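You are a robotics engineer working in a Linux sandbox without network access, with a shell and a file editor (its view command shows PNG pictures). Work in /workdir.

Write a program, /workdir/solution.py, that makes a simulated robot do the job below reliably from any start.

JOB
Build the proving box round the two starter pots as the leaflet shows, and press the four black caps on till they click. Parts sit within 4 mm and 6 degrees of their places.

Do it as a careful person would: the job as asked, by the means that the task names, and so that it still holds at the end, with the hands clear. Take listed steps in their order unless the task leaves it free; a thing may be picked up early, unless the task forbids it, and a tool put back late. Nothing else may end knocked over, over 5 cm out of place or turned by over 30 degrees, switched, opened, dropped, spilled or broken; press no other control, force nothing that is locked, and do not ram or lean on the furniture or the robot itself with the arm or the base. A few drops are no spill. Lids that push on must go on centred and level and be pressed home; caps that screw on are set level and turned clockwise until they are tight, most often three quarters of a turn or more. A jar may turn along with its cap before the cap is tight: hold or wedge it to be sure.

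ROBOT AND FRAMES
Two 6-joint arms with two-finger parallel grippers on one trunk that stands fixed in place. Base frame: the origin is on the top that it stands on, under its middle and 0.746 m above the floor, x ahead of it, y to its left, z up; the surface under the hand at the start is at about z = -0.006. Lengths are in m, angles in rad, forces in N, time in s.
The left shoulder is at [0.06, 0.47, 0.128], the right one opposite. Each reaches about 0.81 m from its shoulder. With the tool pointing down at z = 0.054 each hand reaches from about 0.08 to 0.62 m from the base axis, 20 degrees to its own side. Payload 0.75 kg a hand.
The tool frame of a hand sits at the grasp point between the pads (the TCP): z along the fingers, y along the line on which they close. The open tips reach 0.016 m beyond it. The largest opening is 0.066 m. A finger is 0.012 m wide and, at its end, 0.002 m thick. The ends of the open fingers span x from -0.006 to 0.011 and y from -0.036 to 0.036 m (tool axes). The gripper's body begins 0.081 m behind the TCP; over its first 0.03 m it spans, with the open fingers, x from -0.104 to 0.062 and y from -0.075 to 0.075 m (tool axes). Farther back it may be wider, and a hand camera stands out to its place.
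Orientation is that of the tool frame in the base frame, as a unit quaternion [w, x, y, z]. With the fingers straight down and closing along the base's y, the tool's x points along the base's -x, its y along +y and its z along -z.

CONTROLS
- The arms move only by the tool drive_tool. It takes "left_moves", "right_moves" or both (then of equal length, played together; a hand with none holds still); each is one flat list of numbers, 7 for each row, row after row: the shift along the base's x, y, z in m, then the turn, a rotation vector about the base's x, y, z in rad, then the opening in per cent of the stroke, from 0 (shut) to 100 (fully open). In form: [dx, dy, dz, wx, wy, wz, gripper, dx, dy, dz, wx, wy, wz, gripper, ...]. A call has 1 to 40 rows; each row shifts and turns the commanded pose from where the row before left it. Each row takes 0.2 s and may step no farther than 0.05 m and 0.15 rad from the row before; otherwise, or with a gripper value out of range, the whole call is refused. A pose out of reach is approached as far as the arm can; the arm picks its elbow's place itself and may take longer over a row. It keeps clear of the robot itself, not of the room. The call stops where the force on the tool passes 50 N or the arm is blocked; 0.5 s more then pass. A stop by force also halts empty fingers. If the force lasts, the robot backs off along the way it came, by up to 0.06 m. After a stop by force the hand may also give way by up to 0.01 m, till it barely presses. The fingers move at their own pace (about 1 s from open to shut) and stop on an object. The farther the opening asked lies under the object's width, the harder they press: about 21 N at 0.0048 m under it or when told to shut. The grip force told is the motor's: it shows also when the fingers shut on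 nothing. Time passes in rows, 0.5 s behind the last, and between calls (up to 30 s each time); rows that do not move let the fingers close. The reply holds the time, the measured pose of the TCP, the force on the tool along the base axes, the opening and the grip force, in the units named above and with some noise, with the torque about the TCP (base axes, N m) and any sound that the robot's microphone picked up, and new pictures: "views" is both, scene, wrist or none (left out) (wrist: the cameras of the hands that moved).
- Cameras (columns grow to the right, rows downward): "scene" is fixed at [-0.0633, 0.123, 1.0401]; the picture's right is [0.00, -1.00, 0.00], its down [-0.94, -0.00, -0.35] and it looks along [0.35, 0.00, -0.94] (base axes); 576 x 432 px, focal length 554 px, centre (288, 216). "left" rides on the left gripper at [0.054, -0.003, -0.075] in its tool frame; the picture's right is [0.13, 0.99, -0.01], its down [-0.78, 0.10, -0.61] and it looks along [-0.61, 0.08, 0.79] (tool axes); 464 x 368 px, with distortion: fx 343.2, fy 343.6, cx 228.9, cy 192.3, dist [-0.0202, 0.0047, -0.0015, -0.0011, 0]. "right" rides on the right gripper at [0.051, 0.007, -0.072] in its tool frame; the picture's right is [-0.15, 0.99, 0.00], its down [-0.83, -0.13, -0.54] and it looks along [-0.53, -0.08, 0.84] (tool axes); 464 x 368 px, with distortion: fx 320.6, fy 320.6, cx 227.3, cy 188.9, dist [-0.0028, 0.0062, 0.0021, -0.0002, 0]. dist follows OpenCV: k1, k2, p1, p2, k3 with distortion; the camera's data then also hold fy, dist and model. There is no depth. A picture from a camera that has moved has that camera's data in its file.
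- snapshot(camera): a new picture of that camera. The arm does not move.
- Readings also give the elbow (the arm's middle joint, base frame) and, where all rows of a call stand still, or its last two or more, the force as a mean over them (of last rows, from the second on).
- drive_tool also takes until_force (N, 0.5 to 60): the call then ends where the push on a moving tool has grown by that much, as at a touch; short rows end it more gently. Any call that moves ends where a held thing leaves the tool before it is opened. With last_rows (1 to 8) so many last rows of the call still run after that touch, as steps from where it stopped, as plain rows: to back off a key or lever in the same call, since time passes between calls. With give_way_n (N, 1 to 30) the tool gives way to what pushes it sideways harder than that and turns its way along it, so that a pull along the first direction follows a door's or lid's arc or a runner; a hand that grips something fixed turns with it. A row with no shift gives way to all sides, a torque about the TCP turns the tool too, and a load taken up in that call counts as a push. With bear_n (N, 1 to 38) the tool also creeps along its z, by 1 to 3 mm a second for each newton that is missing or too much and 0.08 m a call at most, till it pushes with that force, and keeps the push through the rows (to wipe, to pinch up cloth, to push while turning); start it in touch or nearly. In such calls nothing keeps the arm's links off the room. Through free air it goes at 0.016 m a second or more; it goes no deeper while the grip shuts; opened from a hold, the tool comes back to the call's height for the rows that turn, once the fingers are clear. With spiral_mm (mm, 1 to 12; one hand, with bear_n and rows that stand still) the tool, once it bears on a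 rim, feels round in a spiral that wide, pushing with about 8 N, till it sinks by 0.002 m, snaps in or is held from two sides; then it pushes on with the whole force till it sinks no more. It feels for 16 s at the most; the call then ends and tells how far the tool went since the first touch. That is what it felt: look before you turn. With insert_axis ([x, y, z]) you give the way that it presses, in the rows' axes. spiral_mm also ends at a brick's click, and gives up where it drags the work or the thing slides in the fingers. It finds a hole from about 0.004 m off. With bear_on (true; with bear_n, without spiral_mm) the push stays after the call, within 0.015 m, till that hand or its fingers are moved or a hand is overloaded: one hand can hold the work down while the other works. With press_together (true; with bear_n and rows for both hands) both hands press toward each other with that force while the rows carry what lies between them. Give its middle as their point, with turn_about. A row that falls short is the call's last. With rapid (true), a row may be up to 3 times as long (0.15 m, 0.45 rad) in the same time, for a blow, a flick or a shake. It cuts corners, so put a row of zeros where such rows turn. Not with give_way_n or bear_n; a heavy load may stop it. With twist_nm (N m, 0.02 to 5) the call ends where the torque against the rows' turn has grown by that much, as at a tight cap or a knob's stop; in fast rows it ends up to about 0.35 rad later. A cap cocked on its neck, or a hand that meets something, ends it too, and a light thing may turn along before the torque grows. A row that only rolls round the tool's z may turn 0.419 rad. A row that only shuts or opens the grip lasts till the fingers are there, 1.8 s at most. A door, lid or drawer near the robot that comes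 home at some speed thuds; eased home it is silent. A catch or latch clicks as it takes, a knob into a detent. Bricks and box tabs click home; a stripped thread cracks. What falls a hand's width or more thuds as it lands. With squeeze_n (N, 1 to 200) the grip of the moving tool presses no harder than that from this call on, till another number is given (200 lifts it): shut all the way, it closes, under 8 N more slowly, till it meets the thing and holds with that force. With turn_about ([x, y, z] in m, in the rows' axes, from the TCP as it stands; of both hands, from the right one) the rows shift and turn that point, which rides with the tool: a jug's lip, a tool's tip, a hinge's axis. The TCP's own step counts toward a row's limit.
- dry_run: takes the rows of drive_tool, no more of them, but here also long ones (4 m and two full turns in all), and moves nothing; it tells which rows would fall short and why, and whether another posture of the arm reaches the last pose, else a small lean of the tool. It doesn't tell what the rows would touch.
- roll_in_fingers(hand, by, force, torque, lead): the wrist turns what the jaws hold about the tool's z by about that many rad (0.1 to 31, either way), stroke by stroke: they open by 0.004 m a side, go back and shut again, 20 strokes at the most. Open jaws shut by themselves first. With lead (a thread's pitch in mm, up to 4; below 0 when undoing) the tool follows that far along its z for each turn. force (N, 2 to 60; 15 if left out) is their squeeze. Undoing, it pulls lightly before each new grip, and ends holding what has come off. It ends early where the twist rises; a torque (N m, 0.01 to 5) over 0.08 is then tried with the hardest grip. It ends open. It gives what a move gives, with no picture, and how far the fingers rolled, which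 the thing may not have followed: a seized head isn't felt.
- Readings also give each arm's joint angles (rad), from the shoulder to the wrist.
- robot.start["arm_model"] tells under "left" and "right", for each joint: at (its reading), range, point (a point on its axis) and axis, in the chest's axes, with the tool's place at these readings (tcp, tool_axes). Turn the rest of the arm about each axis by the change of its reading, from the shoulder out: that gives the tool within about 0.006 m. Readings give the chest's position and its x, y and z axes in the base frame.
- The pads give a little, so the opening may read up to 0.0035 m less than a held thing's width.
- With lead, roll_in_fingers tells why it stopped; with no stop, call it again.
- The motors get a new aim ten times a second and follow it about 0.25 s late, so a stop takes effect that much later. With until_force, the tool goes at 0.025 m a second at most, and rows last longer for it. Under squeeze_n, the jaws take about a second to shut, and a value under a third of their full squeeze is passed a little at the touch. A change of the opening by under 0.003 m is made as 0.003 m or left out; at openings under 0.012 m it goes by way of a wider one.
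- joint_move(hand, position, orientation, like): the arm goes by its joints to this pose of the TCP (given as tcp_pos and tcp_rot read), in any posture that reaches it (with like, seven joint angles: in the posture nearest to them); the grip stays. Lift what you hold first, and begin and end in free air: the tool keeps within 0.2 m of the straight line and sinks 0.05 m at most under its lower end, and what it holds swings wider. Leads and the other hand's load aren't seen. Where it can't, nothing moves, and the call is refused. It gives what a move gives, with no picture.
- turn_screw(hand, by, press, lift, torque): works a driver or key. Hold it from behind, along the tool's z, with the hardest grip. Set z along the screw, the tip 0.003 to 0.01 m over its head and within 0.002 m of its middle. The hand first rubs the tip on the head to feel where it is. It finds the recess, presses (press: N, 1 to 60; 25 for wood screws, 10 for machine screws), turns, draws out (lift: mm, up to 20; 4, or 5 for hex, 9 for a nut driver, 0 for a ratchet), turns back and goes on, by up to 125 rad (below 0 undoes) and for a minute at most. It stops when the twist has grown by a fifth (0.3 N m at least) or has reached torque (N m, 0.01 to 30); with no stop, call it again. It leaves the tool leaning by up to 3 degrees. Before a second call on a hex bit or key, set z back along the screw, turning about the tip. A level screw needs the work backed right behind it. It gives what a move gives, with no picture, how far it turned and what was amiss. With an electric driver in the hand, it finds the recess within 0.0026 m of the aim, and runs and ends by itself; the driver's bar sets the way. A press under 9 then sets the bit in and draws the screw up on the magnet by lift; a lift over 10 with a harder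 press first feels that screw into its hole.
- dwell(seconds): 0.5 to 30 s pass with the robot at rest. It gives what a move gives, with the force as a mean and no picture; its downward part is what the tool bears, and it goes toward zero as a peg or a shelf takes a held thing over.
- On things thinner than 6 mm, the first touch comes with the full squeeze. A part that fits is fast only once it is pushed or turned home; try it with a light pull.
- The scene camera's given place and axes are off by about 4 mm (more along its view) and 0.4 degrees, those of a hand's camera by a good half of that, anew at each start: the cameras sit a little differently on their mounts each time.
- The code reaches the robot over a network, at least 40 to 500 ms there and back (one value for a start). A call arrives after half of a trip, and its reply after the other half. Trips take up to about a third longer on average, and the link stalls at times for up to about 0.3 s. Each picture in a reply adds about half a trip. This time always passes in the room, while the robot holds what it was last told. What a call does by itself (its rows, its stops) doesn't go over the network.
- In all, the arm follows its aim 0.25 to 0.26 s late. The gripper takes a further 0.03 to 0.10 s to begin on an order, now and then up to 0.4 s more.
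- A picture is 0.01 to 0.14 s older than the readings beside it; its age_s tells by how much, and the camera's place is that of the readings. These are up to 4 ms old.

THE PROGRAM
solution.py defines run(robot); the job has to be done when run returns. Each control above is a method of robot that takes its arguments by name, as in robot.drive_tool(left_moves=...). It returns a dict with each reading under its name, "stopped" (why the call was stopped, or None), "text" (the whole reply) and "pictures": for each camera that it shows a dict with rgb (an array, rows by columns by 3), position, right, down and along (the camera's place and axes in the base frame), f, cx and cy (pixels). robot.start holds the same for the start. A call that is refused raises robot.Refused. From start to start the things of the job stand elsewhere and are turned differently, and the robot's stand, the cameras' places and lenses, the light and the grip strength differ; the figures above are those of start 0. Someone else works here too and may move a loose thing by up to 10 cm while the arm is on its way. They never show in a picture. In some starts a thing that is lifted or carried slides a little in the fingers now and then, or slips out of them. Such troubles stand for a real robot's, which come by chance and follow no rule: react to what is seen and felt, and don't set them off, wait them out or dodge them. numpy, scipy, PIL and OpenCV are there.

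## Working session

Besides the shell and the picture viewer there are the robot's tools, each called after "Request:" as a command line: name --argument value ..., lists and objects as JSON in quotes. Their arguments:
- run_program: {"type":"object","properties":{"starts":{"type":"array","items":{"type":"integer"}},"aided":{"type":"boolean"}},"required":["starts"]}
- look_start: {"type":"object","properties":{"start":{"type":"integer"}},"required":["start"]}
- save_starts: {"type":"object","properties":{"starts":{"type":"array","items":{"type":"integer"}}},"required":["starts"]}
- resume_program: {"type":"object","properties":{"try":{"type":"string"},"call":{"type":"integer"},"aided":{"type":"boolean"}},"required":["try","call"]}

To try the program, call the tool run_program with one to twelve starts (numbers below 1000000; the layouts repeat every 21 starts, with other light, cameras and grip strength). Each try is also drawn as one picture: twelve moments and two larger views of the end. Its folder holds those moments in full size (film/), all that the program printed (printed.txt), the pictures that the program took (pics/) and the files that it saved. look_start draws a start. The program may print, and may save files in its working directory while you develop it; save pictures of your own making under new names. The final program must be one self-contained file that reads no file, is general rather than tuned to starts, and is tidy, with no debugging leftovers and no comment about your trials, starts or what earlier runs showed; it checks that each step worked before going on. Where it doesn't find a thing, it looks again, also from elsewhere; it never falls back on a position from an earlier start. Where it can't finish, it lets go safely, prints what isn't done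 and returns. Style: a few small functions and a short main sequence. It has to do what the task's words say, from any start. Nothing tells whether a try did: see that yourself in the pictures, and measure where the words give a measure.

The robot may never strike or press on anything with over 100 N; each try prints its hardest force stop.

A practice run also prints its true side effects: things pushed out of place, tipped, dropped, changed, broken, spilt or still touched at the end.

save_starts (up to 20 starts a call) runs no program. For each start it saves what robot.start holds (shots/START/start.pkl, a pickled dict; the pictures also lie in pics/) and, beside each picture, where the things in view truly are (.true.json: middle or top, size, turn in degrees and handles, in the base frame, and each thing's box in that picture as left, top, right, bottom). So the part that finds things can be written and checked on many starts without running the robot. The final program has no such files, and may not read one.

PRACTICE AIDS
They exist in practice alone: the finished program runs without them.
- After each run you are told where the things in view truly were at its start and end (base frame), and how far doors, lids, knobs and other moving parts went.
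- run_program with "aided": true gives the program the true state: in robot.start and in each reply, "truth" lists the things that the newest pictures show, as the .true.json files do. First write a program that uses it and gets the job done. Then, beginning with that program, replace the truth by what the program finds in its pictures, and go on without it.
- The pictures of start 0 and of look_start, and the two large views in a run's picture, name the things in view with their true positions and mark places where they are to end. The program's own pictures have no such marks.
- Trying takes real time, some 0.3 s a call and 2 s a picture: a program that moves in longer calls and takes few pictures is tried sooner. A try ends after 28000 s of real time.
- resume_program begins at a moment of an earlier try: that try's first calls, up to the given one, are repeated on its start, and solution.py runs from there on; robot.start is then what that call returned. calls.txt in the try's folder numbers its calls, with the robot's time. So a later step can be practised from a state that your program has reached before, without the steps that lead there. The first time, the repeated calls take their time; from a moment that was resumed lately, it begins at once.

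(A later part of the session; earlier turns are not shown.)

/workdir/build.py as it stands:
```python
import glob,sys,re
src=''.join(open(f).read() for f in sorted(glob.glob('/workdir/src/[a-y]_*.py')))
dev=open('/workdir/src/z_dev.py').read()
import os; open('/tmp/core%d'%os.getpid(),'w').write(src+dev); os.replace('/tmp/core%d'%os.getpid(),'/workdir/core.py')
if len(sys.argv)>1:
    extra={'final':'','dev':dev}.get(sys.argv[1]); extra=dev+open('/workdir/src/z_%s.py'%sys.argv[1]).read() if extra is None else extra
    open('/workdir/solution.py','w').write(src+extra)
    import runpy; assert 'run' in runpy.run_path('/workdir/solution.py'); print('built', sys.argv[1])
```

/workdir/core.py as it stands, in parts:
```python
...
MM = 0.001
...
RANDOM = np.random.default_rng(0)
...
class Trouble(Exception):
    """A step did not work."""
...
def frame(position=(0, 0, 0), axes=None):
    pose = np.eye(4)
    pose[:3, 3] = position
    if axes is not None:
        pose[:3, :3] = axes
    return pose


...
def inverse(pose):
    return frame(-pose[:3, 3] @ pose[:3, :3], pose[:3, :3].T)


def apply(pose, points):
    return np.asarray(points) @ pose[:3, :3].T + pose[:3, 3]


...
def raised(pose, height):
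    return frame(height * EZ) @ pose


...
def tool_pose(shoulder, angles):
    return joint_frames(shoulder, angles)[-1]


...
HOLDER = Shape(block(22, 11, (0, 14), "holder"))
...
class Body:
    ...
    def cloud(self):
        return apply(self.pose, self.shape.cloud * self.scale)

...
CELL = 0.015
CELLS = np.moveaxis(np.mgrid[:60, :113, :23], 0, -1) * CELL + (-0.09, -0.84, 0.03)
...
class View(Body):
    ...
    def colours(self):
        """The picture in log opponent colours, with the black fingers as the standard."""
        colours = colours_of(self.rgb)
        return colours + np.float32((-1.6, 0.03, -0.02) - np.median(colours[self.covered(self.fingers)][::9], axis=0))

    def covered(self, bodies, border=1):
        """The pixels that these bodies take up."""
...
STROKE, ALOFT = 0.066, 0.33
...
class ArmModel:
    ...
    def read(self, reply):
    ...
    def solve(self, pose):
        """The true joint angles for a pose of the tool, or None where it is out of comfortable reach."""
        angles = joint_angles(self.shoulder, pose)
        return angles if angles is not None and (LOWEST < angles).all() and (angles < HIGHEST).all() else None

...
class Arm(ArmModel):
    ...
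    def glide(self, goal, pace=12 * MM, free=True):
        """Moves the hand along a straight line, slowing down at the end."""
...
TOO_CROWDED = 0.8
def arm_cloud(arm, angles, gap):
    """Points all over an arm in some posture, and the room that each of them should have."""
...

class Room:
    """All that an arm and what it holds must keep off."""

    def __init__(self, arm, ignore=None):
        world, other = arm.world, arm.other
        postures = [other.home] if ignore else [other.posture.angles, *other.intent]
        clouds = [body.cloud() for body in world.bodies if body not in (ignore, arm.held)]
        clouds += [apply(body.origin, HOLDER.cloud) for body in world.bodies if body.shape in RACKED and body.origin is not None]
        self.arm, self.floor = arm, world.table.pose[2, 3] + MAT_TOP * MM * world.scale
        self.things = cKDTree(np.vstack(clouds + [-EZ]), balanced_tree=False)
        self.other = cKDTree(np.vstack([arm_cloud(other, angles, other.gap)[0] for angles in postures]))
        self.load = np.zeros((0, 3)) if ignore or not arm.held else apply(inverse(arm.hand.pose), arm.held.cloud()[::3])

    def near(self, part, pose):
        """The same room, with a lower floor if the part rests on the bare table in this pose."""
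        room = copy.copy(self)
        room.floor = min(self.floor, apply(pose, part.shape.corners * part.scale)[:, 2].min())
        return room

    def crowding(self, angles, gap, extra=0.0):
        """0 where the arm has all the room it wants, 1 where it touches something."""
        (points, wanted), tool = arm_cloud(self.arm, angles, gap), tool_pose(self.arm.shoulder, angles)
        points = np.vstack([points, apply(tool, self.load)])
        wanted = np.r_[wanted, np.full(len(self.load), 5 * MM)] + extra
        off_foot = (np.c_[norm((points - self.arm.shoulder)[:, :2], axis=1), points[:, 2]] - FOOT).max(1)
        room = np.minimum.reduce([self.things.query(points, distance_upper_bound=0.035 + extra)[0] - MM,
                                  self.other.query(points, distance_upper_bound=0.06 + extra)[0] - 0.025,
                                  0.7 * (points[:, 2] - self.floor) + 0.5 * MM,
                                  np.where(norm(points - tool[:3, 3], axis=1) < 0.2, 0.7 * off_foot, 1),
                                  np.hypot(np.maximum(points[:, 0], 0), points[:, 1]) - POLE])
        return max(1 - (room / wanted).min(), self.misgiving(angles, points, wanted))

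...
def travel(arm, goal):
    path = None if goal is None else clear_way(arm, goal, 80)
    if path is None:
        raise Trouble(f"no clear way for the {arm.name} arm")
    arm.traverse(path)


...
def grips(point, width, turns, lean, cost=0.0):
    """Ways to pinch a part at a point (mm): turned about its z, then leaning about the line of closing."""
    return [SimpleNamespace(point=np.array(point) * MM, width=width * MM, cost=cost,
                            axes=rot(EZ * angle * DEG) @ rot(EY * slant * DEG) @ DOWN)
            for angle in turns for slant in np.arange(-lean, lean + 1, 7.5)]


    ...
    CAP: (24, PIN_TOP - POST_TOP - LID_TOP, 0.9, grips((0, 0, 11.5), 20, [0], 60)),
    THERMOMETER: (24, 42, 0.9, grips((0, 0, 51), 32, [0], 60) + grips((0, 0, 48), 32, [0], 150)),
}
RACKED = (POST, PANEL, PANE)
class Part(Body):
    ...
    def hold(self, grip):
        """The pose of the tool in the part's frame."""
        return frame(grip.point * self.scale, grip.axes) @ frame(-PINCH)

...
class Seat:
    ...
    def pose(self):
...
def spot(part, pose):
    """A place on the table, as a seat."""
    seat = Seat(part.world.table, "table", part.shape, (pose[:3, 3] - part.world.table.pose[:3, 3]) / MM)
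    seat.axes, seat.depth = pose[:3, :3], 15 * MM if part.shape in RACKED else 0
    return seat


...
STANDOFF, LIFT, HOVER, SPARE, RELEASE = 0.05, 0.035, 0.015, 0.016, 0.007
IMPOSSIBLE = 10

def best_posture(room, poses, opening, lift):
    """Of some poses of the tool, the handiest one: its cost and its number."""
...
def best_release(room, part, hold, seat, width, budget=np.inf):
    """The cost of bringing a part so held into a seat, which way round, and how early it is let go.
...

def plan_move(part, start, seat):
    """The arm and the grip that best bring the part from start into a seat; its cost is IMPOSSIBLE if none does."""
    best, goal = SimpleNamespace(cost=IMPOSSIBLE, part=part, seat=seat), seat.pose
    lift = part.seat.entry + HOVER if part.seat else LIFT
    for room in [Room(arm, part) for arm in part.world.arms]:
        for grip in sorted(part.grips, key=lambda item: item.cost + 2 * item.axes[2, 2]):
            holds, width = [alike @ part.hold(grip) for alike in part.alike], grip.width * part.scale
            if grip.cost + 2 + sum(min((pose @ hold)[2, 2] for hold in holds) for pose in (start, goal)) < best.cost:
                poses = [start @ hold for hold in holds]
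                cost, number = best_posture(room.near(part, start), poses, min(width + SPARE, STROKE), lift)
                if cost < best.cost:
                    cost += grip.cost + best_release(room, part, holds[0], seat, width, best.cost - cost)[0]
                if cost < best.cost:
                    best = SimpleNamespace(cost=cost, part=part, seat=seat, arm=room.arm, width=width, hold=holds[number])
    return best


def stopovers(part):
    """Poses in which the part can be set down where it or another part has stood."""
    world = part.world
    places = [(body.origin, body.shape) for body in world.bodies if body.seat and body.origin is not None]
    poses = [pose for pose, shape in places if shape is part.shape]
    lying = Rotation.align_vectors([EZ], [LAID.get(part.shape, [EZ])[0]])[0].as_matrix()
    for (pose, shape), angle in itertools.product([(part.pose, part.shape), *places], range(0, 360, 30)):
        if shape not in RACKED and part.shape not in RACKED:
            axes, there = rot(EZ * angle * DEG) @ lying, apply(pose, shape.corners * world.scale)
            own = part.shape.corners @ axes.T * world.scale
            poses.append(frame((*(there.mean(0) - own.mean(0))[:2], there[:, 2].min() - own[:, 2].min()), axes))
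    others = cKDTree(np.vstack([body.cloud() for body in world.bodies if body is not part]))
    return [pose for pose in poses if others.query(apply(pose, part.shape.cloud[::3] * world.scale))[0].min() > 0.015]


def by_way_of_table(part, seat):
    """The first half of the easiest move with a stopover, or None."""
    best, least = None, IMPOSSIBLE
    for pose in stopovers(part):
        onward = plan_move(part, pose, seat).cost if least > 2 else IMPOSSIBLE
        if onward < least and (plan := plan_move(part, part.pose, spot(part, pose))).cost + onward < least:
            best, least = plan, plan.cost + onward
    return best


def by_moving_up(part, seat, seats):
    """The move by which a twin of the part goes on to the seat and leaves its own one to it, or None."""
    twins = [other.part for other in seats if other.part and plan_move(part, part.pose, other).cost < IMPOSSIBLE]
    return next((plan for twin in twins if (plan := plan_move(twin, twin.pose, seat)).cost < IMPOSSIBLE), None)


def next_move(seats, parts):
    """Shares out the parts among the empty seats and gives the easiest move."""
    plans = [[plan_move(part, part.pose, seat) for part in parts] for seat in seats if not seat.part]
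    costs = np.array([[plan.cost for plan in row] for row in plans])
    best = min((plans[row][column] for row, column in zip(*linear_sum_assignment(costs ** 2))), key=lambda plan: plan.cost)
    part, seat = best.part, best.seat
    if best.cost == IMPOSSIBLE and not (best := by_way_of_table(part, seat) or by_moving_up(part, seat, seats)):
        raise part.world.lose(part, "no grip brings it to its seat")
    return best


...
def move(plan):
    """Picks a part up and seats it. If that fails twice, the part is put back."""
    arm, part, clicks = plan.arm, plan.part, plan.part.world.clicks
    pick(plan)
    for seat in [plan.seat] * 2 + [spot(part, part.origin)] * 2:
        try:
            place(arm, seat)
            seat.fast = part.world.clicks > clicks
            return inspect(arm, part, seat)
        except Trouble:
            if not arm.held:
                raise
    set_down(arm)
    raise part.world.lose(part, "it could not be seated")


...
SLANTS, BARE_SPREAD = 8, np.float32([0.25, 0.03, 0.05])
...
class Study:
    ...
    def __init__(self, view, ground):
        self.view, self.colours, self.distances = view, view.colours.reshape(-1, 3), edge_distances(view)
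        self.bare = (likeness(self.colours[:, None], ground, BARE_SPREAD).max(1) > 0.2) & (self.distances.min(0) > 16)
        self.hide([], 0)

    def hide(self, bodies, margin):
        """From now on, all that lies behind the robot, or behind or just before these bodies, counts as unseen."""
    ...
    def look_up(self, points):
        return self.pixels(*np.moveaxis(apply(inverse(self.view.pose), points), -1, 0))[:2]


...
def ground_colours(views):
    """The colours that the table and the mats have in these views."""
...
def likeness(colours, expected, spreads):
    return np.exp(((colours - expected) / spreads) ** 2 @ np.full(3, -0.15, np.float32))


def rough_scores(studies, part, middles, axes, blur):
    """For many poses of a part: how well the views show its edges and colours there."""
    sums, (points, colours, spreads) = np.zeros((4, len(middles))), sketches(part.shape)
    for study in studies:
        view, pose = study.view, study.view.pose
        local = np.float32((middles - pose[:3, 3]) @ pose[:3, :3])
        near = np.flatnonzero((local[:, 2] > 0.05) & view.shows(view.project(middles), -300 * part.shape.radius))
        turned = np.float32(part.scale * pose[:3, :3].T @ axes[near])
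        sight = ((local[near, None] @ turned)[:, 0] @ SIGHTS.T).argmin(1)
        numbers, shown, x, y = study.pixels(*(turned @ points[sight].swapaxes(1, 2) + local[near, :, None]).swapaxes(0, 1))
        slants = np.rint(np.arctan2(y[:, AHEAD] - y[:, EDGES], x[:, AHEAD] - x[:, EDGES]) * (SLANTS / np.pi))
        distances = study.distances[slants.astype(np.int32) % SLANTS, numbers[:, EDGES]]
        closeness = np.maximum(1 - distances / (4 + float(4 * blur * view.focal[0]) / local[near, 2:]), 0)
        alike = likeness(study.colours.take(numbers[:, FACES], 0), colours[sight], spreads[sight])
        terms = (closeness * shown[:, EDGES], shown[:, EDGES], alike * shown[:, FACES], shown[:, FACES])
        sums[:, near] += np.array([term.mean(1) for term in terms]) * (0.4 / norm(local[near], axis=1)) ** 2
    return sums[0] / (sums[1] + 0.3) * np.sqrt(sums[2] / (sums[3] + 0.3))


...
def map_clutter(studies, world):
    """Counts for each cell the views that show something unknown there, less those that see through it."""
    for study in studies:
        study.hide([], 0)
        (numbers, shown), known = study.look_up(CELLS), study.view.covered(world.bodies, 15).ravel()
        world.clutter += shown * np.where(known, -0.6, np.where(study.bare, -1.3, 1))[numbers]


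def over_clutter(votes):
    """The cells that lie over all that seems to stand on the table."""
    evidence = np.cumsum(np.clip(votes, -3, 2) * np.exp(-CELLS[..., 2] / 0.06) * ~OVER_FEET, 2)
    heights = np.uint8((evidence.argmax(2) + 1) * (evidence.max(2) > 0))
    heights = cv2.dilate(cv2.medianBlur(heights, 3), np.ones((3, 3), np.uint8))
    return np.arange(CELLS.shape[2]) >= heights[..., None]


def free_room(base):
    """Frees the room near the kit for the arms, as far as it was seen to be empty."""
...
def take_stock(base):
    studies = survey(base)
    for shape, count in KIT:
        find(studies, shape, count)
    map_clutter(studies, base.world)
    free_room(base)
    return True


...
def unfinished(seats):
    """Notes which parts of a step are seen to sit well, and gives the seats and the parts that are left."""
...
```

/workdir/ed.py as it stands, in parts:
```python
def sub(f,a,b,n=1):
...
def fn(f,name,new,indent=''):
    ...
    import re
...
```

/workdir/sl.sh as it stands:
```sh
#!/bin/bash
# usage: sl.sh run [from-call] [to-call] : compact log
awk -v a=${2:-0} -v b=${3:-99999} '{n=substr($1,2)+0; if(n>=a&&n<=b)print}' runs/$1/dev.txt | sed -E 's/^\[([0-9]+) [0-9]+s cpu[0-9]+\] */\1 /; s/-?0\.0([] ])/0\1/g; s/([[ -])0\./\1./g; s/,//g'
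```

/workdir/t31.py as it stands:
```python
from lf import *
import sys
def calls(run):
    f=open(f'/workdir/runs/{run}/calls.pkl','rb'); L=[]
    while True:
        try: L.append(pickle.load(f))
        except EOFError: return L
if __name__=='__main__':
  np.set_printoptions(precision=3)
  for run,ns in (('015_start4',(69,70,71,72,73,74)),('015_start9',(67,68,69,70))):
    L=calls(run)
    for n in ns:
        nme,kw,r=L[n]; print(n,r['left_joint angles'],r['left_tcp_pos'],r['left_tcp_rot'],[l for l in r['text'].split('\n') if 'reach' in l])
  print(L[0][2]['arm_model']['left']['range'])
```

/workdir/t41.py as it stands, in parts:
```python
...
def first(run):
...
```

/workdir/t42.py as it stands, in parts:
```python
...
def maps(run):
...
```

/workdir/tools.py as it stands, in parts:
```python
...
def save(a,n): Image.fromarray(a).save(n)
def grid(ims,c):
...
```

```bash
cd /workdir && cat > t43.py <<'E'
from t42 import *
def why2(room,angles,gap):
    a=room.arm; w=a.world; p,wd=arm_cloud(a,angles,gap); T=tool_pose(a.shoulder,angles); c=(p-CELLS[0,0,0]).T/CELL
    D={'thing':room.things.query(p)[0]-.001,'floor':.7*(p[:,2]-room.floor)+.0005,'unk':map_coordinates(w.off_unknown,c,order=1,mode='nearest'),'clut':map_coordinates(w.off_clutter,c,order=1,mode='nearest')}
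    return '%.2f '%room.crowding(angles,gap)+' '.join('%s %.2f/%.0f@%s t%s'%(k,1-(d/wd).min(),np.maximum(1-d/wd,0).sum(),(p[(d/wd).argmin()]/MM).astype(int).tolist(),(apply(inverse(T),p[(d/wd).argmin()])/MM).astype(int).tolist()) for k,d in D.items() if (d/wd).min()<.7)
def explain(p):
    room=Room(p.arm,p.part); T=p.part.pose@p.hold
    print('  cost %.2f'%p.cost,p.seat.name,p.arm.name,'stem',-p.part.pose[:3,2],'tool',T[:3,2]); print('   pick',why2(room.near(p.part,p.part.pose),p.arm.solve(T),min(p.width+SPARE,STROKE)))
    c,n,e=best_release(room,p.part,p.hold,p.seat,p.width); print('   rel %.2f'%c,e,why2(room.near(p.part,p.seat.pose),p.arm.solve(raised(p.seat.pose,e)@p.part.alike[n]@p.hold),p.width+RELEASE))
def state(s,n):
    run='017_start%d'%s; S,seats=lf(run,'fill%d'%n); w=S[0].ground.world; w.off_unknown,w.off_clutter=maps(run); return seats,unfinished(seats)[1]
if __name__=='__main__':
  for s,key in ((5,' 1.98 lean'),(9,'PLAN lid'),(12,'PLAN therm'),(6,'PLAN therm')):
    n=[int(l[1:].split()[0]) for l in open(f'runs/017_start{s}/dev.txt') if key in l][0]
    print(s,n); explain(next_move(*state(s,n)))
E
python3 t43.py; ./sl.sh 017_start11 814 841 | grep -vE "settle|slid" | cut -c1-140; ./sl.sh 017_start8 | grep -A22 "PLAN table" | grep -E "PLAN|FINAL|THERM" | cut -c1-140
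```

```text
5 334
  cost 5.05 right end panel left stem [ 0.04 -0.01 -1.  ] tool [ 0.02 -0.61 -0.79]
   pick 0.75 unk 1.25/59@[112, 337, 235] t[-275, 252, -405] clut 1.25/26@[132, 254, 252] t[-200, 229, -368]
   rel 0.42 0.0 0.26 unk 0.85/5@[154, 167, 281] t[-46, -64, -245]
9 489
  cost 3.37 lid left stem [-0. -0. -1.] tool [-0.03  0.86 -0.5 ]
   pick 0.66 thing 0.47/1@[394, 300, 136] t[3, 53, -210] floor 0.44/2@[466, 397, 9] t[64, -21, -63] clut 1.08/6@[518, 435, 99] t[-32, -74, -78]
   rel 1.00 0 0.38 thing 0.38/0@[288, 297, 130] t[64, -21, -64]
12 850
  cost 5.53 thermometer right stem [ 0.81 -0.59  0.03] tool [ 0.39 -0.54 -0.75]
   pick 0.76 thing 0.73/2@[396, -373, 19] t[-105, 7, -81] floor 0.46/2@[415, -348, 11] t[-106, -24, -80] unk 1.79/97@[450, -465, 74] t[-4, 62, -51] clut 1.27/40@[467, -477, 87] t[20, 65, -48]
   rel 0.72 0.007 0.00 
6 744
  cost 5.88 thermometer right stem [-0.21  0.98  0.  ] tool [-0.15  0.69 -0.71]
   pick 0.78 floor 0.77/7@[455, -564, 13] t[-106, -23, -81] unk 2.02/1021@[454, -480, 73] t[-5, -6, -66] clut 1.92/383@[490, -483, 63] t[-20, 27, -66]
   rel 0.59 0.007 0.03 
814 fit#209 BASE* lr ok 80/178/3+ [.2 -.2 0] [0 0 0]
814 fit#210 CAP* lr ok 88/38/1+ [-.3 0 .3] [-.1 0 -.2]
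814 FINAL cap 3 ok [-.1 -.3 .7][0 -.1 -.2] doubt .58
814 PLAN table left 1.81 lean 127 [121.3 -240 48.2]
817 fit#211 THERMOMETER l ok 73/48/2+ [.4 -.4 .3] [.5 .5 1.4]
817 colour .64
822 picked gap 29.2 of 30.8
824 fit#212 THERMOMETER l ok 68/51/2+ 68/51/1 68/51/1 [-1.9 -1.7 .7] [1.3 -1.9 0]
826 watch False [253 -435 405] doubt .61
828 fit#213 THERMOMETER lr ok 59/43/1+ 56/43/1 70/52/1 [0 0 -.2] [-.1 .3 .1]
828 over table early 0
831 fit#214 THERMOMETER lr ok 62/51/1+ 60/44/1 70/43/1 [0 0 -.3] [.3 .1 0]
831 watch False [253 -435 405] doubt .62
832 fit#215 THERMOMETER l ok 55/43/1+ 60/52/1 70/51/1+ [.6 -.3 -.7] [0 -.1 .7]
832 watch False [253 -435 405] doubt .62
833 fit#216 THERMOMETER l ok 68/44/0+ 68/44/0 71/52/0 [0 0 0] [-.1 0 .1]
833 lined doubt .61
834 hover [2.0 -.8 4.0][.3 -.7 1.0]
835 dipped [-.3 .2 -3.2][.7 .6 .7] F[-.6 -.2 3.6] g29.2
835 entered [-.3 .2 -3.2][.7 .6 .7]
841 fit#217 THERMOMETER lr ok 75/47/2+ [.2 .7 -1.3] [-.8 .5 -.1]
841 FINAL table ok [.2 .7 -1.2][-.8 .5 -.1] doubt .51
841 PLAN thermometer left 1.12 lean 38 [318.7 465.4 22.5]
853 PLAN table right .59 lean 97 [588.9 -542.1 4.0]
858 fit#234 THERMOMETER r ok 73/46/1+ [.2 0 -.1] [0 .3 -.6]
863 fit#235 THERMOMETER r ok 59/47/3+ 59/48/2 59/48/1 [1.9 1.4 2.4] [0 .5 -.8]
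867 fit#236 THERMOMETER rl ok 57/47/1+ 57/47/0 61/48/1 [0 .1 .1] [-.3 0 .1]
870 fit#237 THERMOMETER rl ok 57/47/0+ 57/47/0 57/47/0 [.1 .1 .2] [0 -.1 .1]
885 fit#238 THERMOMETER rl ok 56/46/3+ 74/45/2+ [2.6 -4.2 1.6] [1.6 -.8 -2.3]
887 fit#239 THERMOMETER rl ok 74/46/0+ [0 0 0] [1.0 .5 0]
887 FINAL table OFF [2.6 -4.3 1.8][2.6 -.3 -2.3] doubt .61
887 PLAN thermometer right 1.33 lean 53 [645.9 -517.2 3.1]
889 fit#240 THERMOMETER r ok 73/34/2+ [.2 .6 .9] [-1.5 -.9 .5]
```

```bash
cd /workdir && cat > t44.py <<'E'
from t41 import *
import warnings; warnings.simplefilter('ignore')
def mosaic(studies):
    G=np.moveaxis(np.mgrid[:240,:452,:1],0,-1)[:,:,0]*CELL/4+(-.09-.375*CELL,-.84-.375*CELL,0); col=[]
    for st in studies: n,sh=st.look_up(G); col.append(np.where(sh[...,None],st.view.rgb.reshape(-1,3)[n],np.nan).astype(np.float16))
    return np.nan_to_num(np.nanmedian(col,0)).astype(np.uint8)
if __name__=='__main__':
  ims=[]
  for run in sys.argv[1:]:
    st,base=first(run); w=base.world; core.map_clutter(st,w); core.free_room(base); mos=mosaic(st); row=[mos]
    for m in (w.off_unknown,w.off_clutter):
        h=np.uint8(((m<0)*np.arange(1,24)).max(2)); row.append(cv2.applyColorMap(cv2.resize(h*11,None,fx=4,fy=4,interpolation=0),cv2.COLORMAP_JET)[...,::-1]//2+mos//2)
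    ims+=[r[::-1,::-1] for r in row]
  save(grid(ims,3),'/tmp/o.png')
E
python3 t44.py 017_start{5,9,12,11}
```

```text
(no output)
```

View /tmp/o.png

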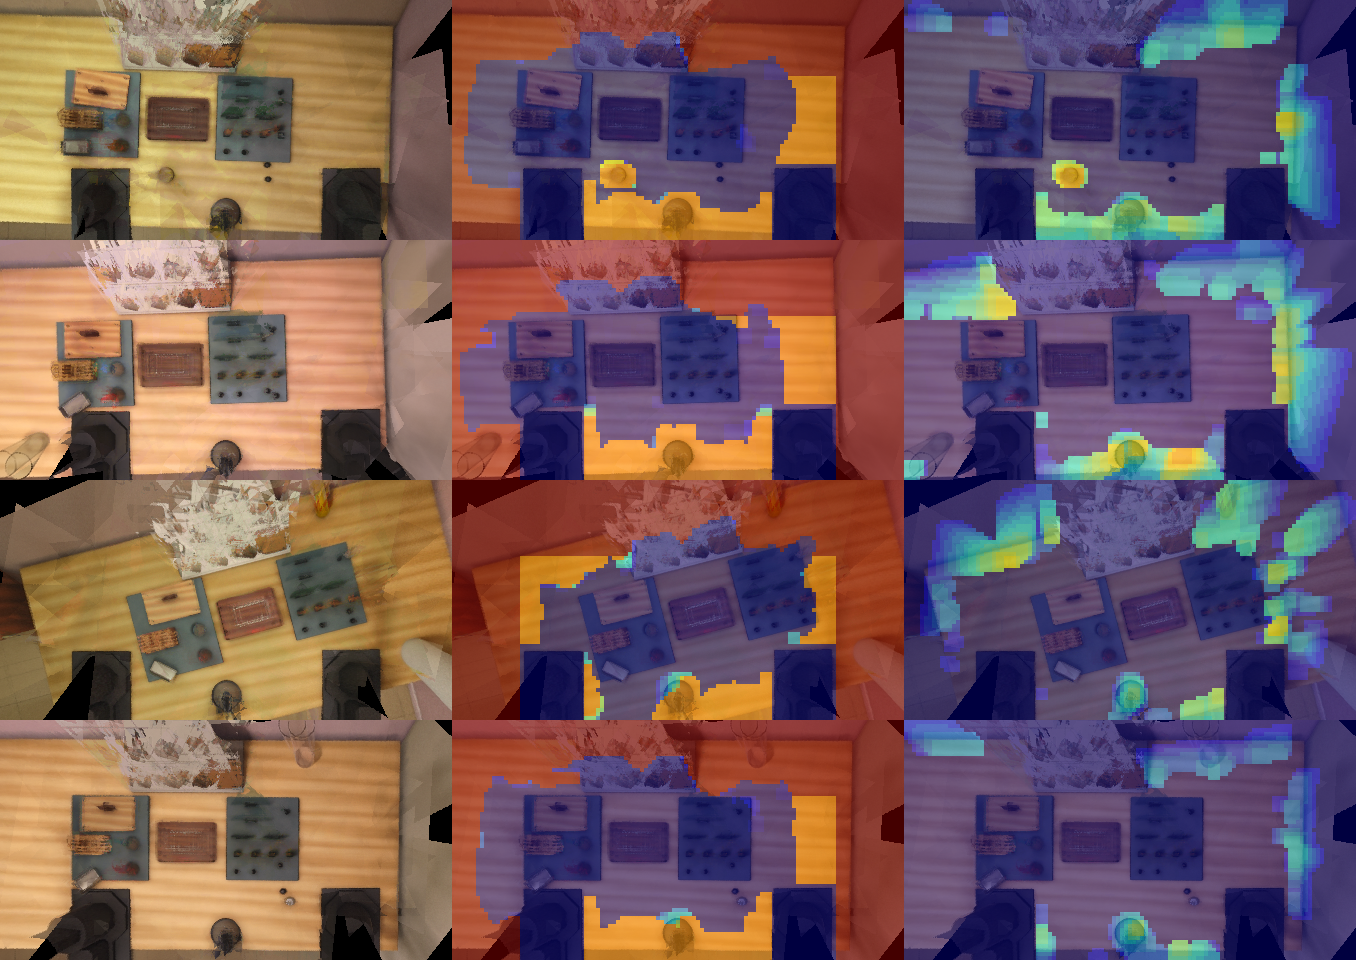

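```bash
cd /workdir && cat > t45.py <<'E'
from t44 import *
ims=[]
for run in sys.argv[1:]:
    st,base=first(run); w=base.world; mos=mosaic(st); row=[]; V=np.zeros((2,*CELLS.shape[:3]))
    G={a:ground_colours([s.view for s in st if s.view.arm is a]) for a in w.arms}
    for s in st:
        (n,sh),known=s.look_up(CELLS),s.view.covered(w.bodies,15).ravel(); shape=s.view.rgb.shape[:2]
        wide=likeness(s.colours[:,None],G[s.view.arm],2.2*BARE_SPREAD).max(1)>.2
        smooth=s.distances.min(0)>16
        V[0]+=sh*np.where(known,-.6,np.where(s.bare,-1.3,np.where(wide&smooth,-.2,1)))[n]
        lab=cv2.connectedComponents(np.uint8(smooth&wide).reshape(shape),connectivity=4)[1].ravel()
        grown=(np.bincount(lab,s.bare)/np.bincount(lab)>.2)[lab]
        V[1]+=sh*np.where(known,-.6,np.where(s.bare,-1.3,np.where(grown,-.7,1)))[n]
    for v in (V[0]-1.5,V[1]-1.5,V[1]+.7):
        h=np.uint8((~over_clutter(v)).sum(2)); row.append(cv2.applyColorMap(cv2.resize(h*11,None,fx=4,fy=4,interpolation=0),cv2.COLORMAP_JET)[...,::-1]//2+mos//2)
    ims+=[r[::-1,::-1] for r in row]
save(grid(ims,3),'/tmp/o.png')
E
python3 t45.py 017_start{5,9,12,6,14,15}
```

```text
(no output)
```

View /tmp/o.png

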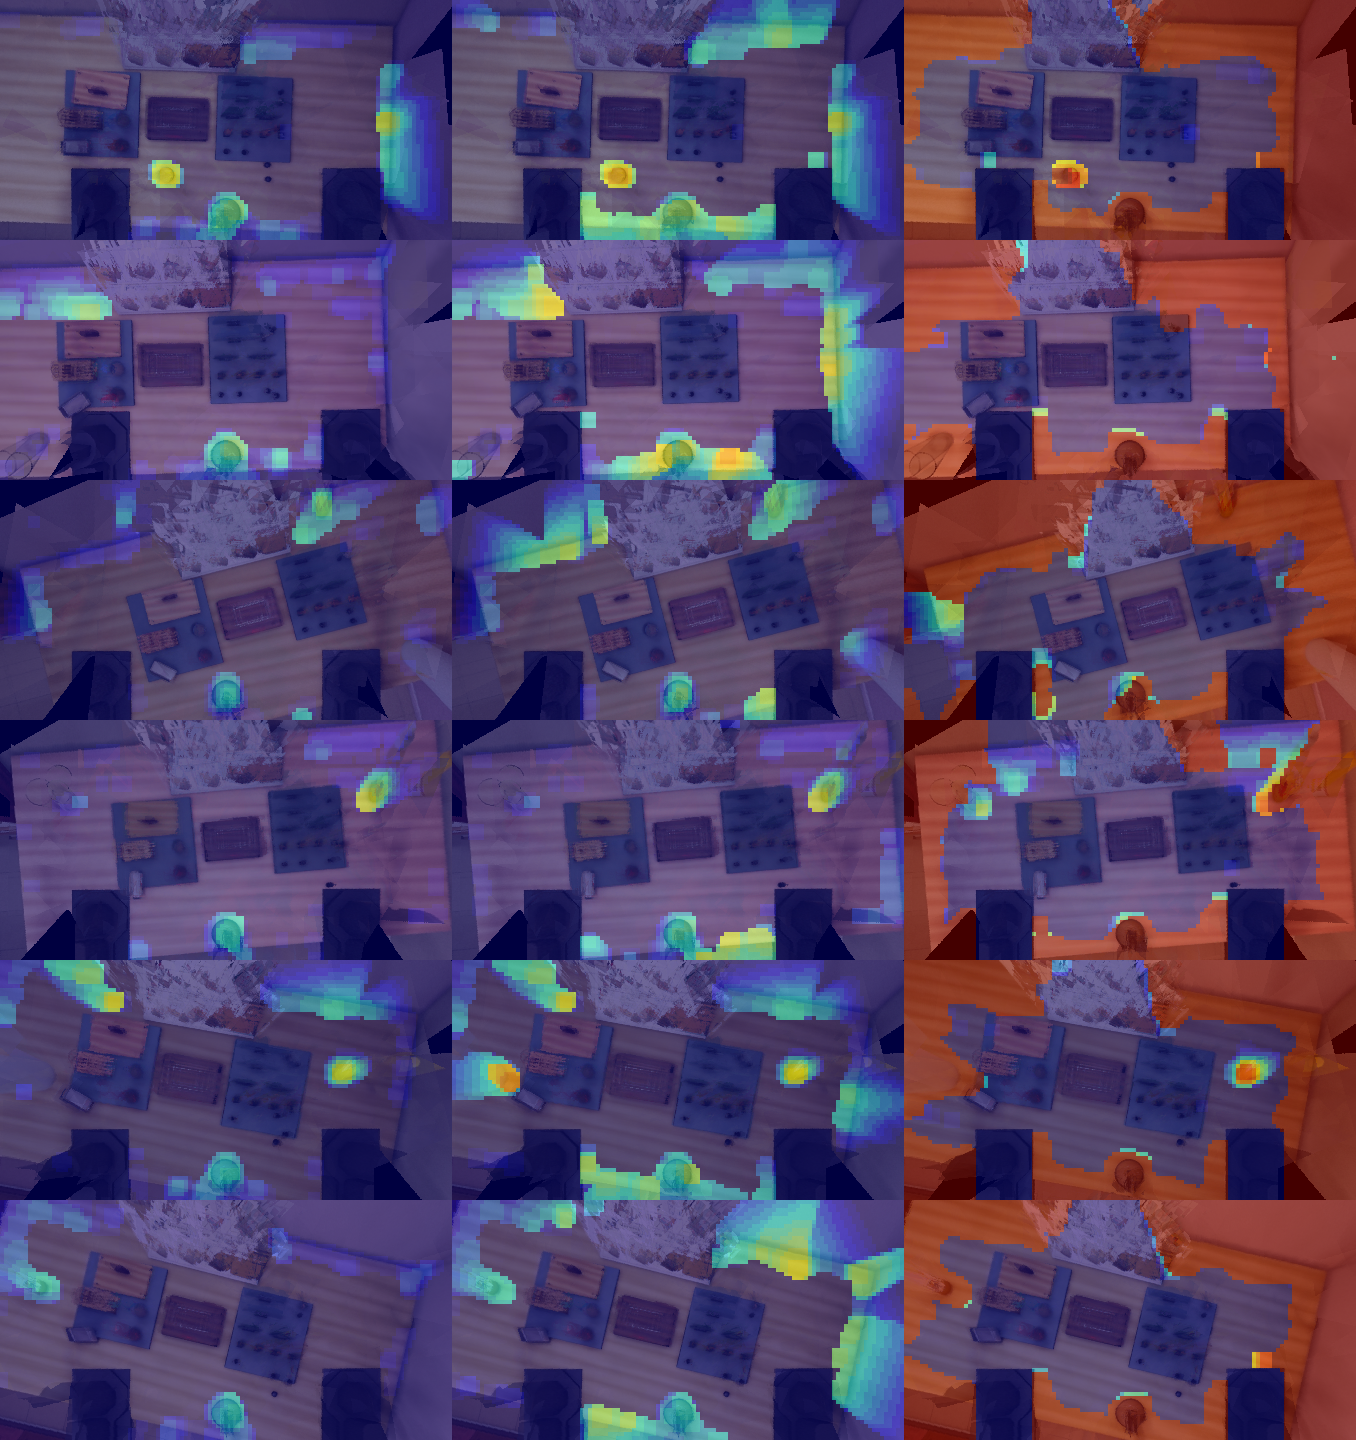

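```bash
cd /workdir && cat > e1.py <<'E'
from ed import *
sub('k_find','''        self.bare = (likeness(self.colours[:, None], ground, BARE_SPREAD).max(1) > 0.2) & (self.distances.min(0) > 16)
        self.hide([], 0)
''','''        self.plain = np.float16(likeness(self.colours[:, None], ground, BARE_SPREAD).max(1))
        self.smooth = self.distances.min(0) > 16
        self.bare = self.smooth & (self.plain > 0.2)
        self.hide([], 0)

    def strangeness(self):
        """For each pixel: above 0 where it shows something unknown, below 0 on the ground, its shadows or known things."""
        view = self.view
        patches = cv2.connectedComponents(np.uint8(self.smooth & (self.plain > 0.0004)).reshape(view.size[::-1]))[1].ravel()
        shadowed = (np.bincount(patches, self.bare) > 0.2 * np.bincount(patches))[patches]
        known = view.covered(view.world.bodies, 15).ravel()
        return np.select([known, self.bare, shadowed, self.plain > 0.2], [-0.6, -1.3, -0.7, 0.3], 1)
''')
fn('l_survey','map_clutter','')
sub('l_survey','''    map_clutter(studies, base.world)
''','''    for study in studies:
        study.hide([], 0)
        numbers, shown = study.look_up(CELLS)
        base.world.clutter += shown * study.strangeness()[numbers]
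''')
sub('h_parts','''grips((0, 0, 51), 32, [0], 60) + grips((0, 0, 48), 32, [0], 150)),''','''grips((0, 0, 50), 32, [0], 120) + grips((0, 0, 45.5), 32, [0], 150, 0.3)),''')
sub('i_moves','''def plan_move(part, start, seat):
    """The arm and the grip that best bring the part from start into a seat; its cost is IMPOSSIBLE if none does."""
    best, goal = SimpleNamespace(cost=IMPOSSIBLE,''','''def plan_move(part, start, seat, budget=IMPOSSIBLE):
    """The arm and the grip that best bring the part from start into a seat; its cost is the budget if none does."""
    best, goal = SimpleNamespace(cost=budget,''')
fn('i_moves','by_way_of_table','''
def by_way_of_table(part, seat, budget):
    """The first half of an easy move with a stopover, or None."""
    best, poses = None, stopovers(part)
    for tried, pose in enumerate(RANDOM.permutation(poses)):
        if budget > 1 + 0.04 * tried or not best:
            onward = plan_move(part, pose, seat, budget).cost
            if onward < budget and (plan := plan_move(part, part.pose, spot(part, pose), budget - onward)).cost < budget - onward:
                best, budget = plan, plan.cost + onward
    return best
''')
sub('i_moves','''    if best.cost == IMPOSSIBLE and not (best := by_way_of_table(part, seat) or by_moving_up(part, seat, seats)):
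''','''    if best.cost == IMPOSSIBLE or best.cost > AWKWARD and part.shape not in RACKED:
        best = by_way_of_table(part, seat, best.cost - 1.5) or best
    if best.cost == IMPOSSIBLE and not (best := by_moving_up(part, seat, seats)):
''')
sub('i_moves','IMPOSSIBLE = 10','AWKWARD, IMPOSSIBLE = 3.5, 12')
E
python3 e1.py; cat >> t41.py <<'E'
def map_clutter(st,w):
    for s in st: n,sh=s.look_up(CELLS); w.clutter+=sh*s.strangeness()[n]
core.map_clutter=map_clutter
E
python3 - <<'E'
s=open('/workdir/t44.py').read().replace("row=[mos]","row=[]; np.save(f'/tmp/maps_{run}.npy',np.float32([w.off_unknown,w.off_clutter]))").replace("(w.off_unknown,w.off_clutter):","(w.off_clutter,):")
open('/workdir/t44.py','w').write(s)
E
rm /tmp/maps_*; python3 t44.py 017_start{5,9,12,6,14,15,4,8,19}
```

```text
(no output)
```

View /tmp/o.png

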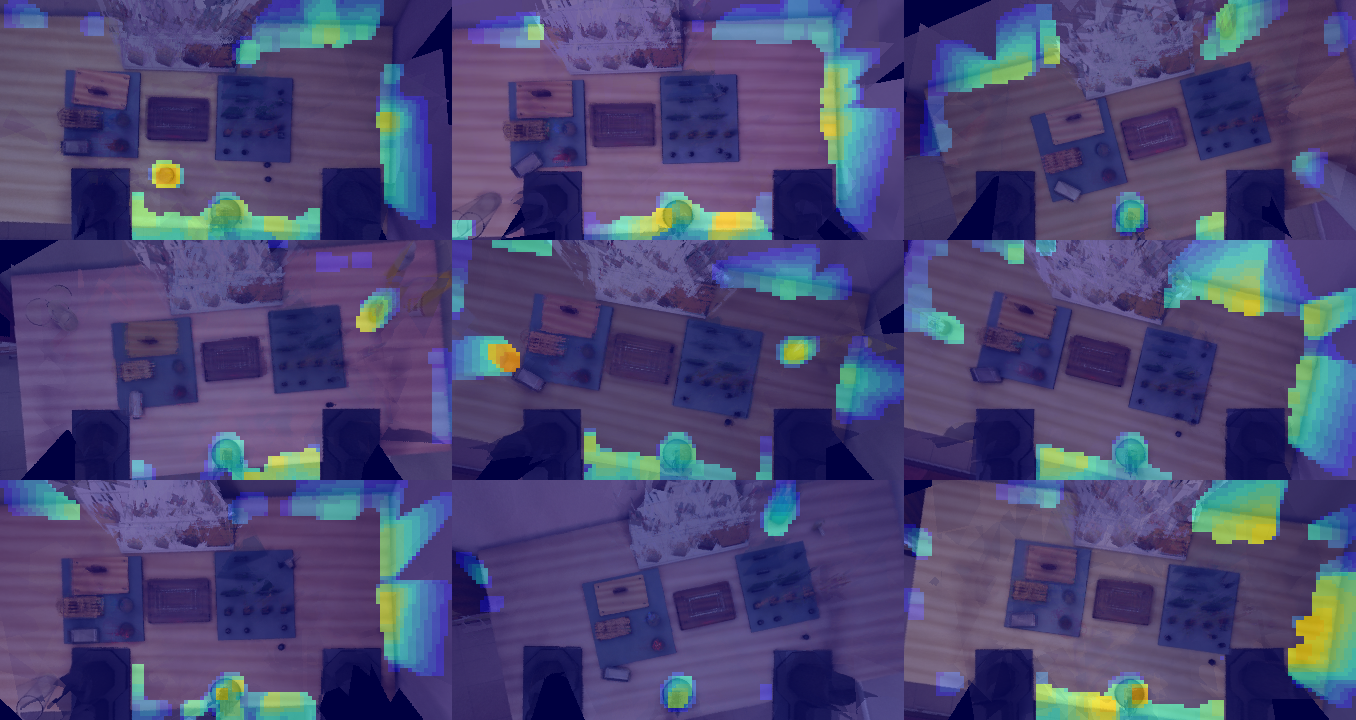

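```bash
cd /workdir && cat > t46.py <<'E'
from t43 import *
for a in sys.argv[1:]:
    s,key=a.split(':'); s=int(s)
    n=[int(l[1:].split()[0]) for l in open(f'runs/017_start{s}/dev.txt') if key in l][0]
    t=time.time(); print(s,n)
    try:
        seats,parts=state(s,n); p=next_move(seats,parts); explain(p)
        if p.seat.name=='table': print('   onward',plan_move(p.part,p.seat.pose,seats[0]).cost,p.seat.pose[:3,3],'from',p.part.pose[:3,3])
    except Trouble: print('FAIL')
    print('   %.0fs'%(time.time()-t),flush=True)
E
(timeout 550 python3 t46.py "5: 1.98 lean" "9:PLAN lid" "12:PLAN therm" "6:PLAN therm" "8:PLAN table" "15:PLAN therm" > /tmp/a.txt 2>&1 &); timeout 550 python3 t46.py "11:PLAN table" "19:PLAN therm" "5:PLAN therm" "14:PLAN therm" "4:PLAN therm"; sleep 10; cat /tmp/a.txt
```

```text
11 814
  cost 1.25 table right stem [-0.    0.01  1.  ] tool [-0.1  -0.6  -0.79]
   pick 0.32 floor 0.32/2@[98, -236, -4] t[-2, 23, 17]
   rel 0.53 0 0.10 unk 0.67/2@[69, -353, 282] t[-220, -236, -129]
   onward 1.3182832316787607 [ 0.24 -0.18  0.02] from [ 0.12 -0.24  0.05]
   142s
19 774
  cost 3.14 table right stem [ 0.84 -0.54  0.04] tool [-0.21 -0.17 -0.96]
   pick 0.57 thing 0.53/3@[402, -359, 34] t[10, -24, 2] unk 1.50/49@[542, -372, 92] t[-105, 24, -80] clut 0.73/3@[556, -360, 159] t[-105, 23, -149]
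   rel 0.03 0 0.00 
   onward 1.0242277453958648 [ 0.18 -0.13  0.02] from [ 0.46 -0.37  0.02]
   305s
5 334
  cost 4.78 right end panel left stem [ 0.04 -0.01 -1.  ] tool [ 0.01 -0.71 -0.7 ]
   pick 0.73 unk 1.25/41@[131, 261, 265] t[151, -229, -406] clut 1.25/16@[143, 243, 242] t[155, -218, -376]
   rel 0.72 0.007 0.23 unk 0.96/5@[160, 177, 277] t[22, 74, -237]
   0s
9 489
  cost 0.03 lid left stem [-0. -0. -1.] tool [-0. -0. -1.]
   pick 0.00 
   rel 0.01 0 0.00 
   0s
12 850
  cost 1.34 thermometer right stem [ 0.81 -0.59  0.03] tool [ 0.48 -0.58 -0.66]
   pick 0.35 floor 0.35/0@[529, -437, 2] t[8, 23, 16] unk 1.29/6@[558, -409, 146] t[-106, 23, -81]
   rel 0.58 0.007 0.00 
   4s
6 744
  cost 0.06 table right stem [-0.21  0.98  0.  ] tool [ 0.03 -0.13 -0.99]
   pick 0.06 unk 0.41/1@[465, -465, 125] t[64, -7, -82]
   rel 0.02 0 0.00 
   onward 1.0673795347181017 [ 0.27 -0.25  0.02] from [ 0.44 -0.37  0.03]
   34s
8 853
  cost 0.15 table right stem [-0.9  -0.44  0.03] tool [ 0.09  0.05 -0.99]
   pick 0.15 unk 0.91/3@[708, -455, 104] t[-106, 24, -81]
   rel 0.05 0 0.00 
   onward 0.9764185721847178 [ 0.28 -0.5   0.01] from [ 0.59 -0.54  0.  ]
   12s
15 697
  cost 0.01 table right stem [0.94 0.33 0.03] tool [ 0.03  0.01 -1.  ]
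   pick 0.00 
   rel 0.01 0 0.00 
   onward 1.3553827821518656 [ 0.41 -0.25  0.02] from [ 0.44 -0.27  0.02]
   34s
```

```bash
cd /workdir && cat > e1.py <<'E'
from ed import *
fn('i_moves','plan_move','''
def plan_move(part, start, seat, budget=IMPOSSIBLE, picks=None):
    """The arm and the grip that best bring the part from start into a seat; its cost is the budget if none does.

    Plans with the same start may share what they work out in picks.
    """
    best, goal = SimpleNamespace(cost=budget, part=part, seat=seat), seat.pose
    lift, picks = part.seat.entry + HOVER if part.seat else LIFT, {} if picks is None else picks
    for room in [Room(arm, part) for arm in part.world.arms]:
        for grip in sorted(part.grips, key=lambda item: item.cost + 2 * item.axes[2, 2]):
            holds, width = np.array(part.alike) @ part.hold(grip), grip.width * part.scale
            if grip.cost + 2 + sum((pose @ holds)[:, 2, 2].min() for pose in (start, goal)) < best.cost:
                if (key := (room.arm, id(grip))) not in picks:
                    picks[key] = best_posture(room.near(part, start), start @ holds, min(width + SPARE, STROKE), lift)
                cost, number = picks[key]
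                if cost < best.cost:
                    cost += grip.cost + best_release(room, part, holds[0], seat, width, best.cost - cost)[0]
                if cost < best.cost:
                    best = SimpleNamespace(cost=cost, part=part, seat=seat, arm=room.arm, width=width, hold=holds[number])
    return best
''')
fn('i_moves','by_way_of_table','''
def by_way_of_table(part, seat, budget):
    """The first half of an easy move with a stopover, or None."""
    best, picks = None, {}
    for tried, pose in enumerate(RANDOM.permutation(stopovers(part))):
        if tried < 16 or not best:
            left = budget - plan_move(part, pose, seat, budget).cost
            if left > 0 and (plan := plan_move(part, part.pose, spot(part, pose), left, picks)).cost < left:
                best, budget = plan, budget - left + plan.cost
    return best
''')
sub('i_moves','''            own = part.shape.corners @ axes.T * world.scale
            poses.append(frame((*(there.mean(0) - own.mean(0))[:2], there[:, 2].min() - own[:, 2].min()), axes))
    others = cKDTree(np.vstack([body.cloud() for body in world.bodies if body is not part]))
''','''            middle, own = axes @ part.shape.middle * world.scale, part.shape.corners @ axes.T * world.scale
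            poses.append(frame((*(there.mean(0) - middle)[:2], there[:, 2].min() - own[:, 2].min()), axes))
    others = cKDTree(np.vstack([body.cloud() for body in world.bodies if body is not part]
                               + holders(world) * (part.shape not in RACKED)))
''')
sub('f_plan','''        clouds = [body.cloud() for body in world.bodies if body not in (ignore, arm.held)]
        clouds += [apply(body.origin, HOLDER.cloud) for body in world.bodies if body.shape in RACKED and body.origin is not None]
''','''        clouds = [body.cloud() for body in world.bodies if body not in (ignore, arm.held)] + holders(world)
''')
sub('f_plan','''class Room:''','''def holders(world):
    """Points on each of the holders from which a part has been taken."""
    return [apply(body.origin, HOLDER.cloud) for body in world.bodies if body.shape in RACKED and body.origin is not None]


class Room:''')
sub('f_plan','''        points = np.vstack([points, apply(tool, self.load)])
''','''        if points[:, 2].min() < self.floor - MM:
            return 1.0
        points = np.vstack([points, apply(tool, self.load)])
''')
E
python3 e1.py; python3 build.py; (timeout 550 python3 fake.py 1 13 > /tmp/a.txt 2>&1 &); timeout 550 python3 t46.py "11:PLAN table" "19:PLAN therm" "5:PLAN therm" "14:PLAN therm" "4:PLAN therm"; cat /tmp/a.txt
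```

```text
11 814
  cost 1.80 table left stem [-0.    0.01  1.  ] tool [-0.33 -0.72 -0.61]
   pick 0.57 floor 0.52/2@[141, -144, 0] t[63, -21, -64] unk 1.25/50@[65, 338, 198] t[152, -291, -508]
   rel 0.25 0 0.00 
   onward 0.9696808854025902 [0.33 0.54 0.02] from [ 0.12 -0.24  0.05]
   43s
19 774
  cost 3.18 table right stem [ 0.84 -0.54  0.04] tool [-0.21 -0.17 -0.96]
   pick 0.57 thing 0.53/3@[402, -359, 34] t[10, -24, 2] unk 1.50/49@[542, -372, 92] t[-105, 24, -80] clut 0.73/3@[556, -360, 159] t[-105, 23, -149]
   rel 0.07 0 0.00 
   onward 1.0790219787953874 [ 0.17 -0.29  0.02] from [ 0.46 -0.37  0.02]
   41s
5 651
  cost 0.84 table right stem [-0.24 -0.97  0.01] tool [ 0.25 -0.07 -0.97]
   pick 0.48 thing 0.48/1@[444, -201, 30] t[-6, -27, 4]
   rel 0.03 0 0.00 
   onward 1.4586399681839062 [ 0.1  -0.09  0.01] from [ 0.41 -0.25  0.02]
   38s
14 745
  cost 2.30 thermometer right stem [-0.99 -0.14  0.05] tool [-0.53 -0.08 -0.84]
   pick 0.53 unk 1.36/35@[556, -175, 173] t[32, -33, -183]
   rel 1.13 0.014 0.16 unk 0.88/3@[131, -344, 257] t[-136, -291, -429]
   2s
4 806
  cost 2.13 thermometer right stem [ 0.71 -0.7   0.02] tool [ 0.52 -0.2  -0.83]
   pick 0.15 
   rel 1.51 0.014 0.37 thing 0.37/2@[303, 91, 157] t[-32, -74, -65] unk 0.82/5@[111, -354, 254] t[-167, -281, -495]
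   1s
The box is built and its four caps are pressed on.
1  water dish L0.09 0 | pot shelf L0.01 0 | rye pot L0.00 0 | wheat pot L0.00 0 | post 1 L0.04 8 | post 2 R0.22 23 | post 4 L0.26 23 | post 3 R0.45 30 | Lend panel L0.17 15 | Rend panel L1.08 45 | back pane L1.07 38 | front pane R1.20 45 | lid L0.03 0 | cap 1 L0.00 0 | cap 2 L0.03 0 | cap 3 L0.14 15 | cap 4 L0.24 23 | thermometer R1.32 53  [664 1497s cpu40] END []

The box is built and its four caps are pressed on.
13  water dish L0.42 30 | pot shelf L0.46 30 | rye pot R0.02 8 | wheat pot R0.08 15 | post 1 R0.01 0 | post 2 R0.01 0 | post 3 R0.01 0 | post 4 R0.07 8 | Rend panel R0.02 0 | Lend panel R0.12 8 | front pane R0.03 0 | back pane R0.08 8 | table L0.02 0 | lid R0.06 0 | cap 2 R0.00 0 | cap 3 R0.00 0 | cap 1 R0.00 0 | cap 4 R0.10 15 | table R0.02 90 | thermometer R0.97 45  [684 1490s cpu98] END []
```

```bash
cd /workdir && cat > e1.py <<'E'
from ed import *
sub('f_plan','''    if path is None:
        raise Trouble(f"no clear''','''    if path is None:
        if Room(arm).crowding(arm.posture.angles, STROKE) > TOO_CROWDED:
            arm.glide(raised(arm.hand.pose, 0.03))
        raise Trouble(f"no clear''')
sub('j_handle','''            if not arm.held:
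                raise
''','''            if not arm.held:
                arm.glide(raised(arm.hand.pose, LIFT))
                raise
''')
E
python3 e1.py; python3 build.py dev; timeout 500 python3 fake.py 19 | cut -c1-700
```

```text
built dev
The box is built and its four caps are pressed on.
19  water dish L0.03 0 | pot shelf L0.03 8 | rye pot L0.00 0 | wheat pot L0.07 15 | post 2 R0.01 0 | post 3 R0.04 8 | post 1 R0.34 30 | post 4 R0.58 38 | Rend panel R0.07 8 | Lend panel L0.71 38 | Rend panel R0.08 8 | front pane R0.19 23 | back pane R0.37 30 | lid L0.06 8 | cap 2 R0.01 0 | cap 3 R0.03 8 | cap 4 L0.21 23 | cap 1 R0.47 30 | thermometer R1.10 45  [683 1464s cpu49] END []
```

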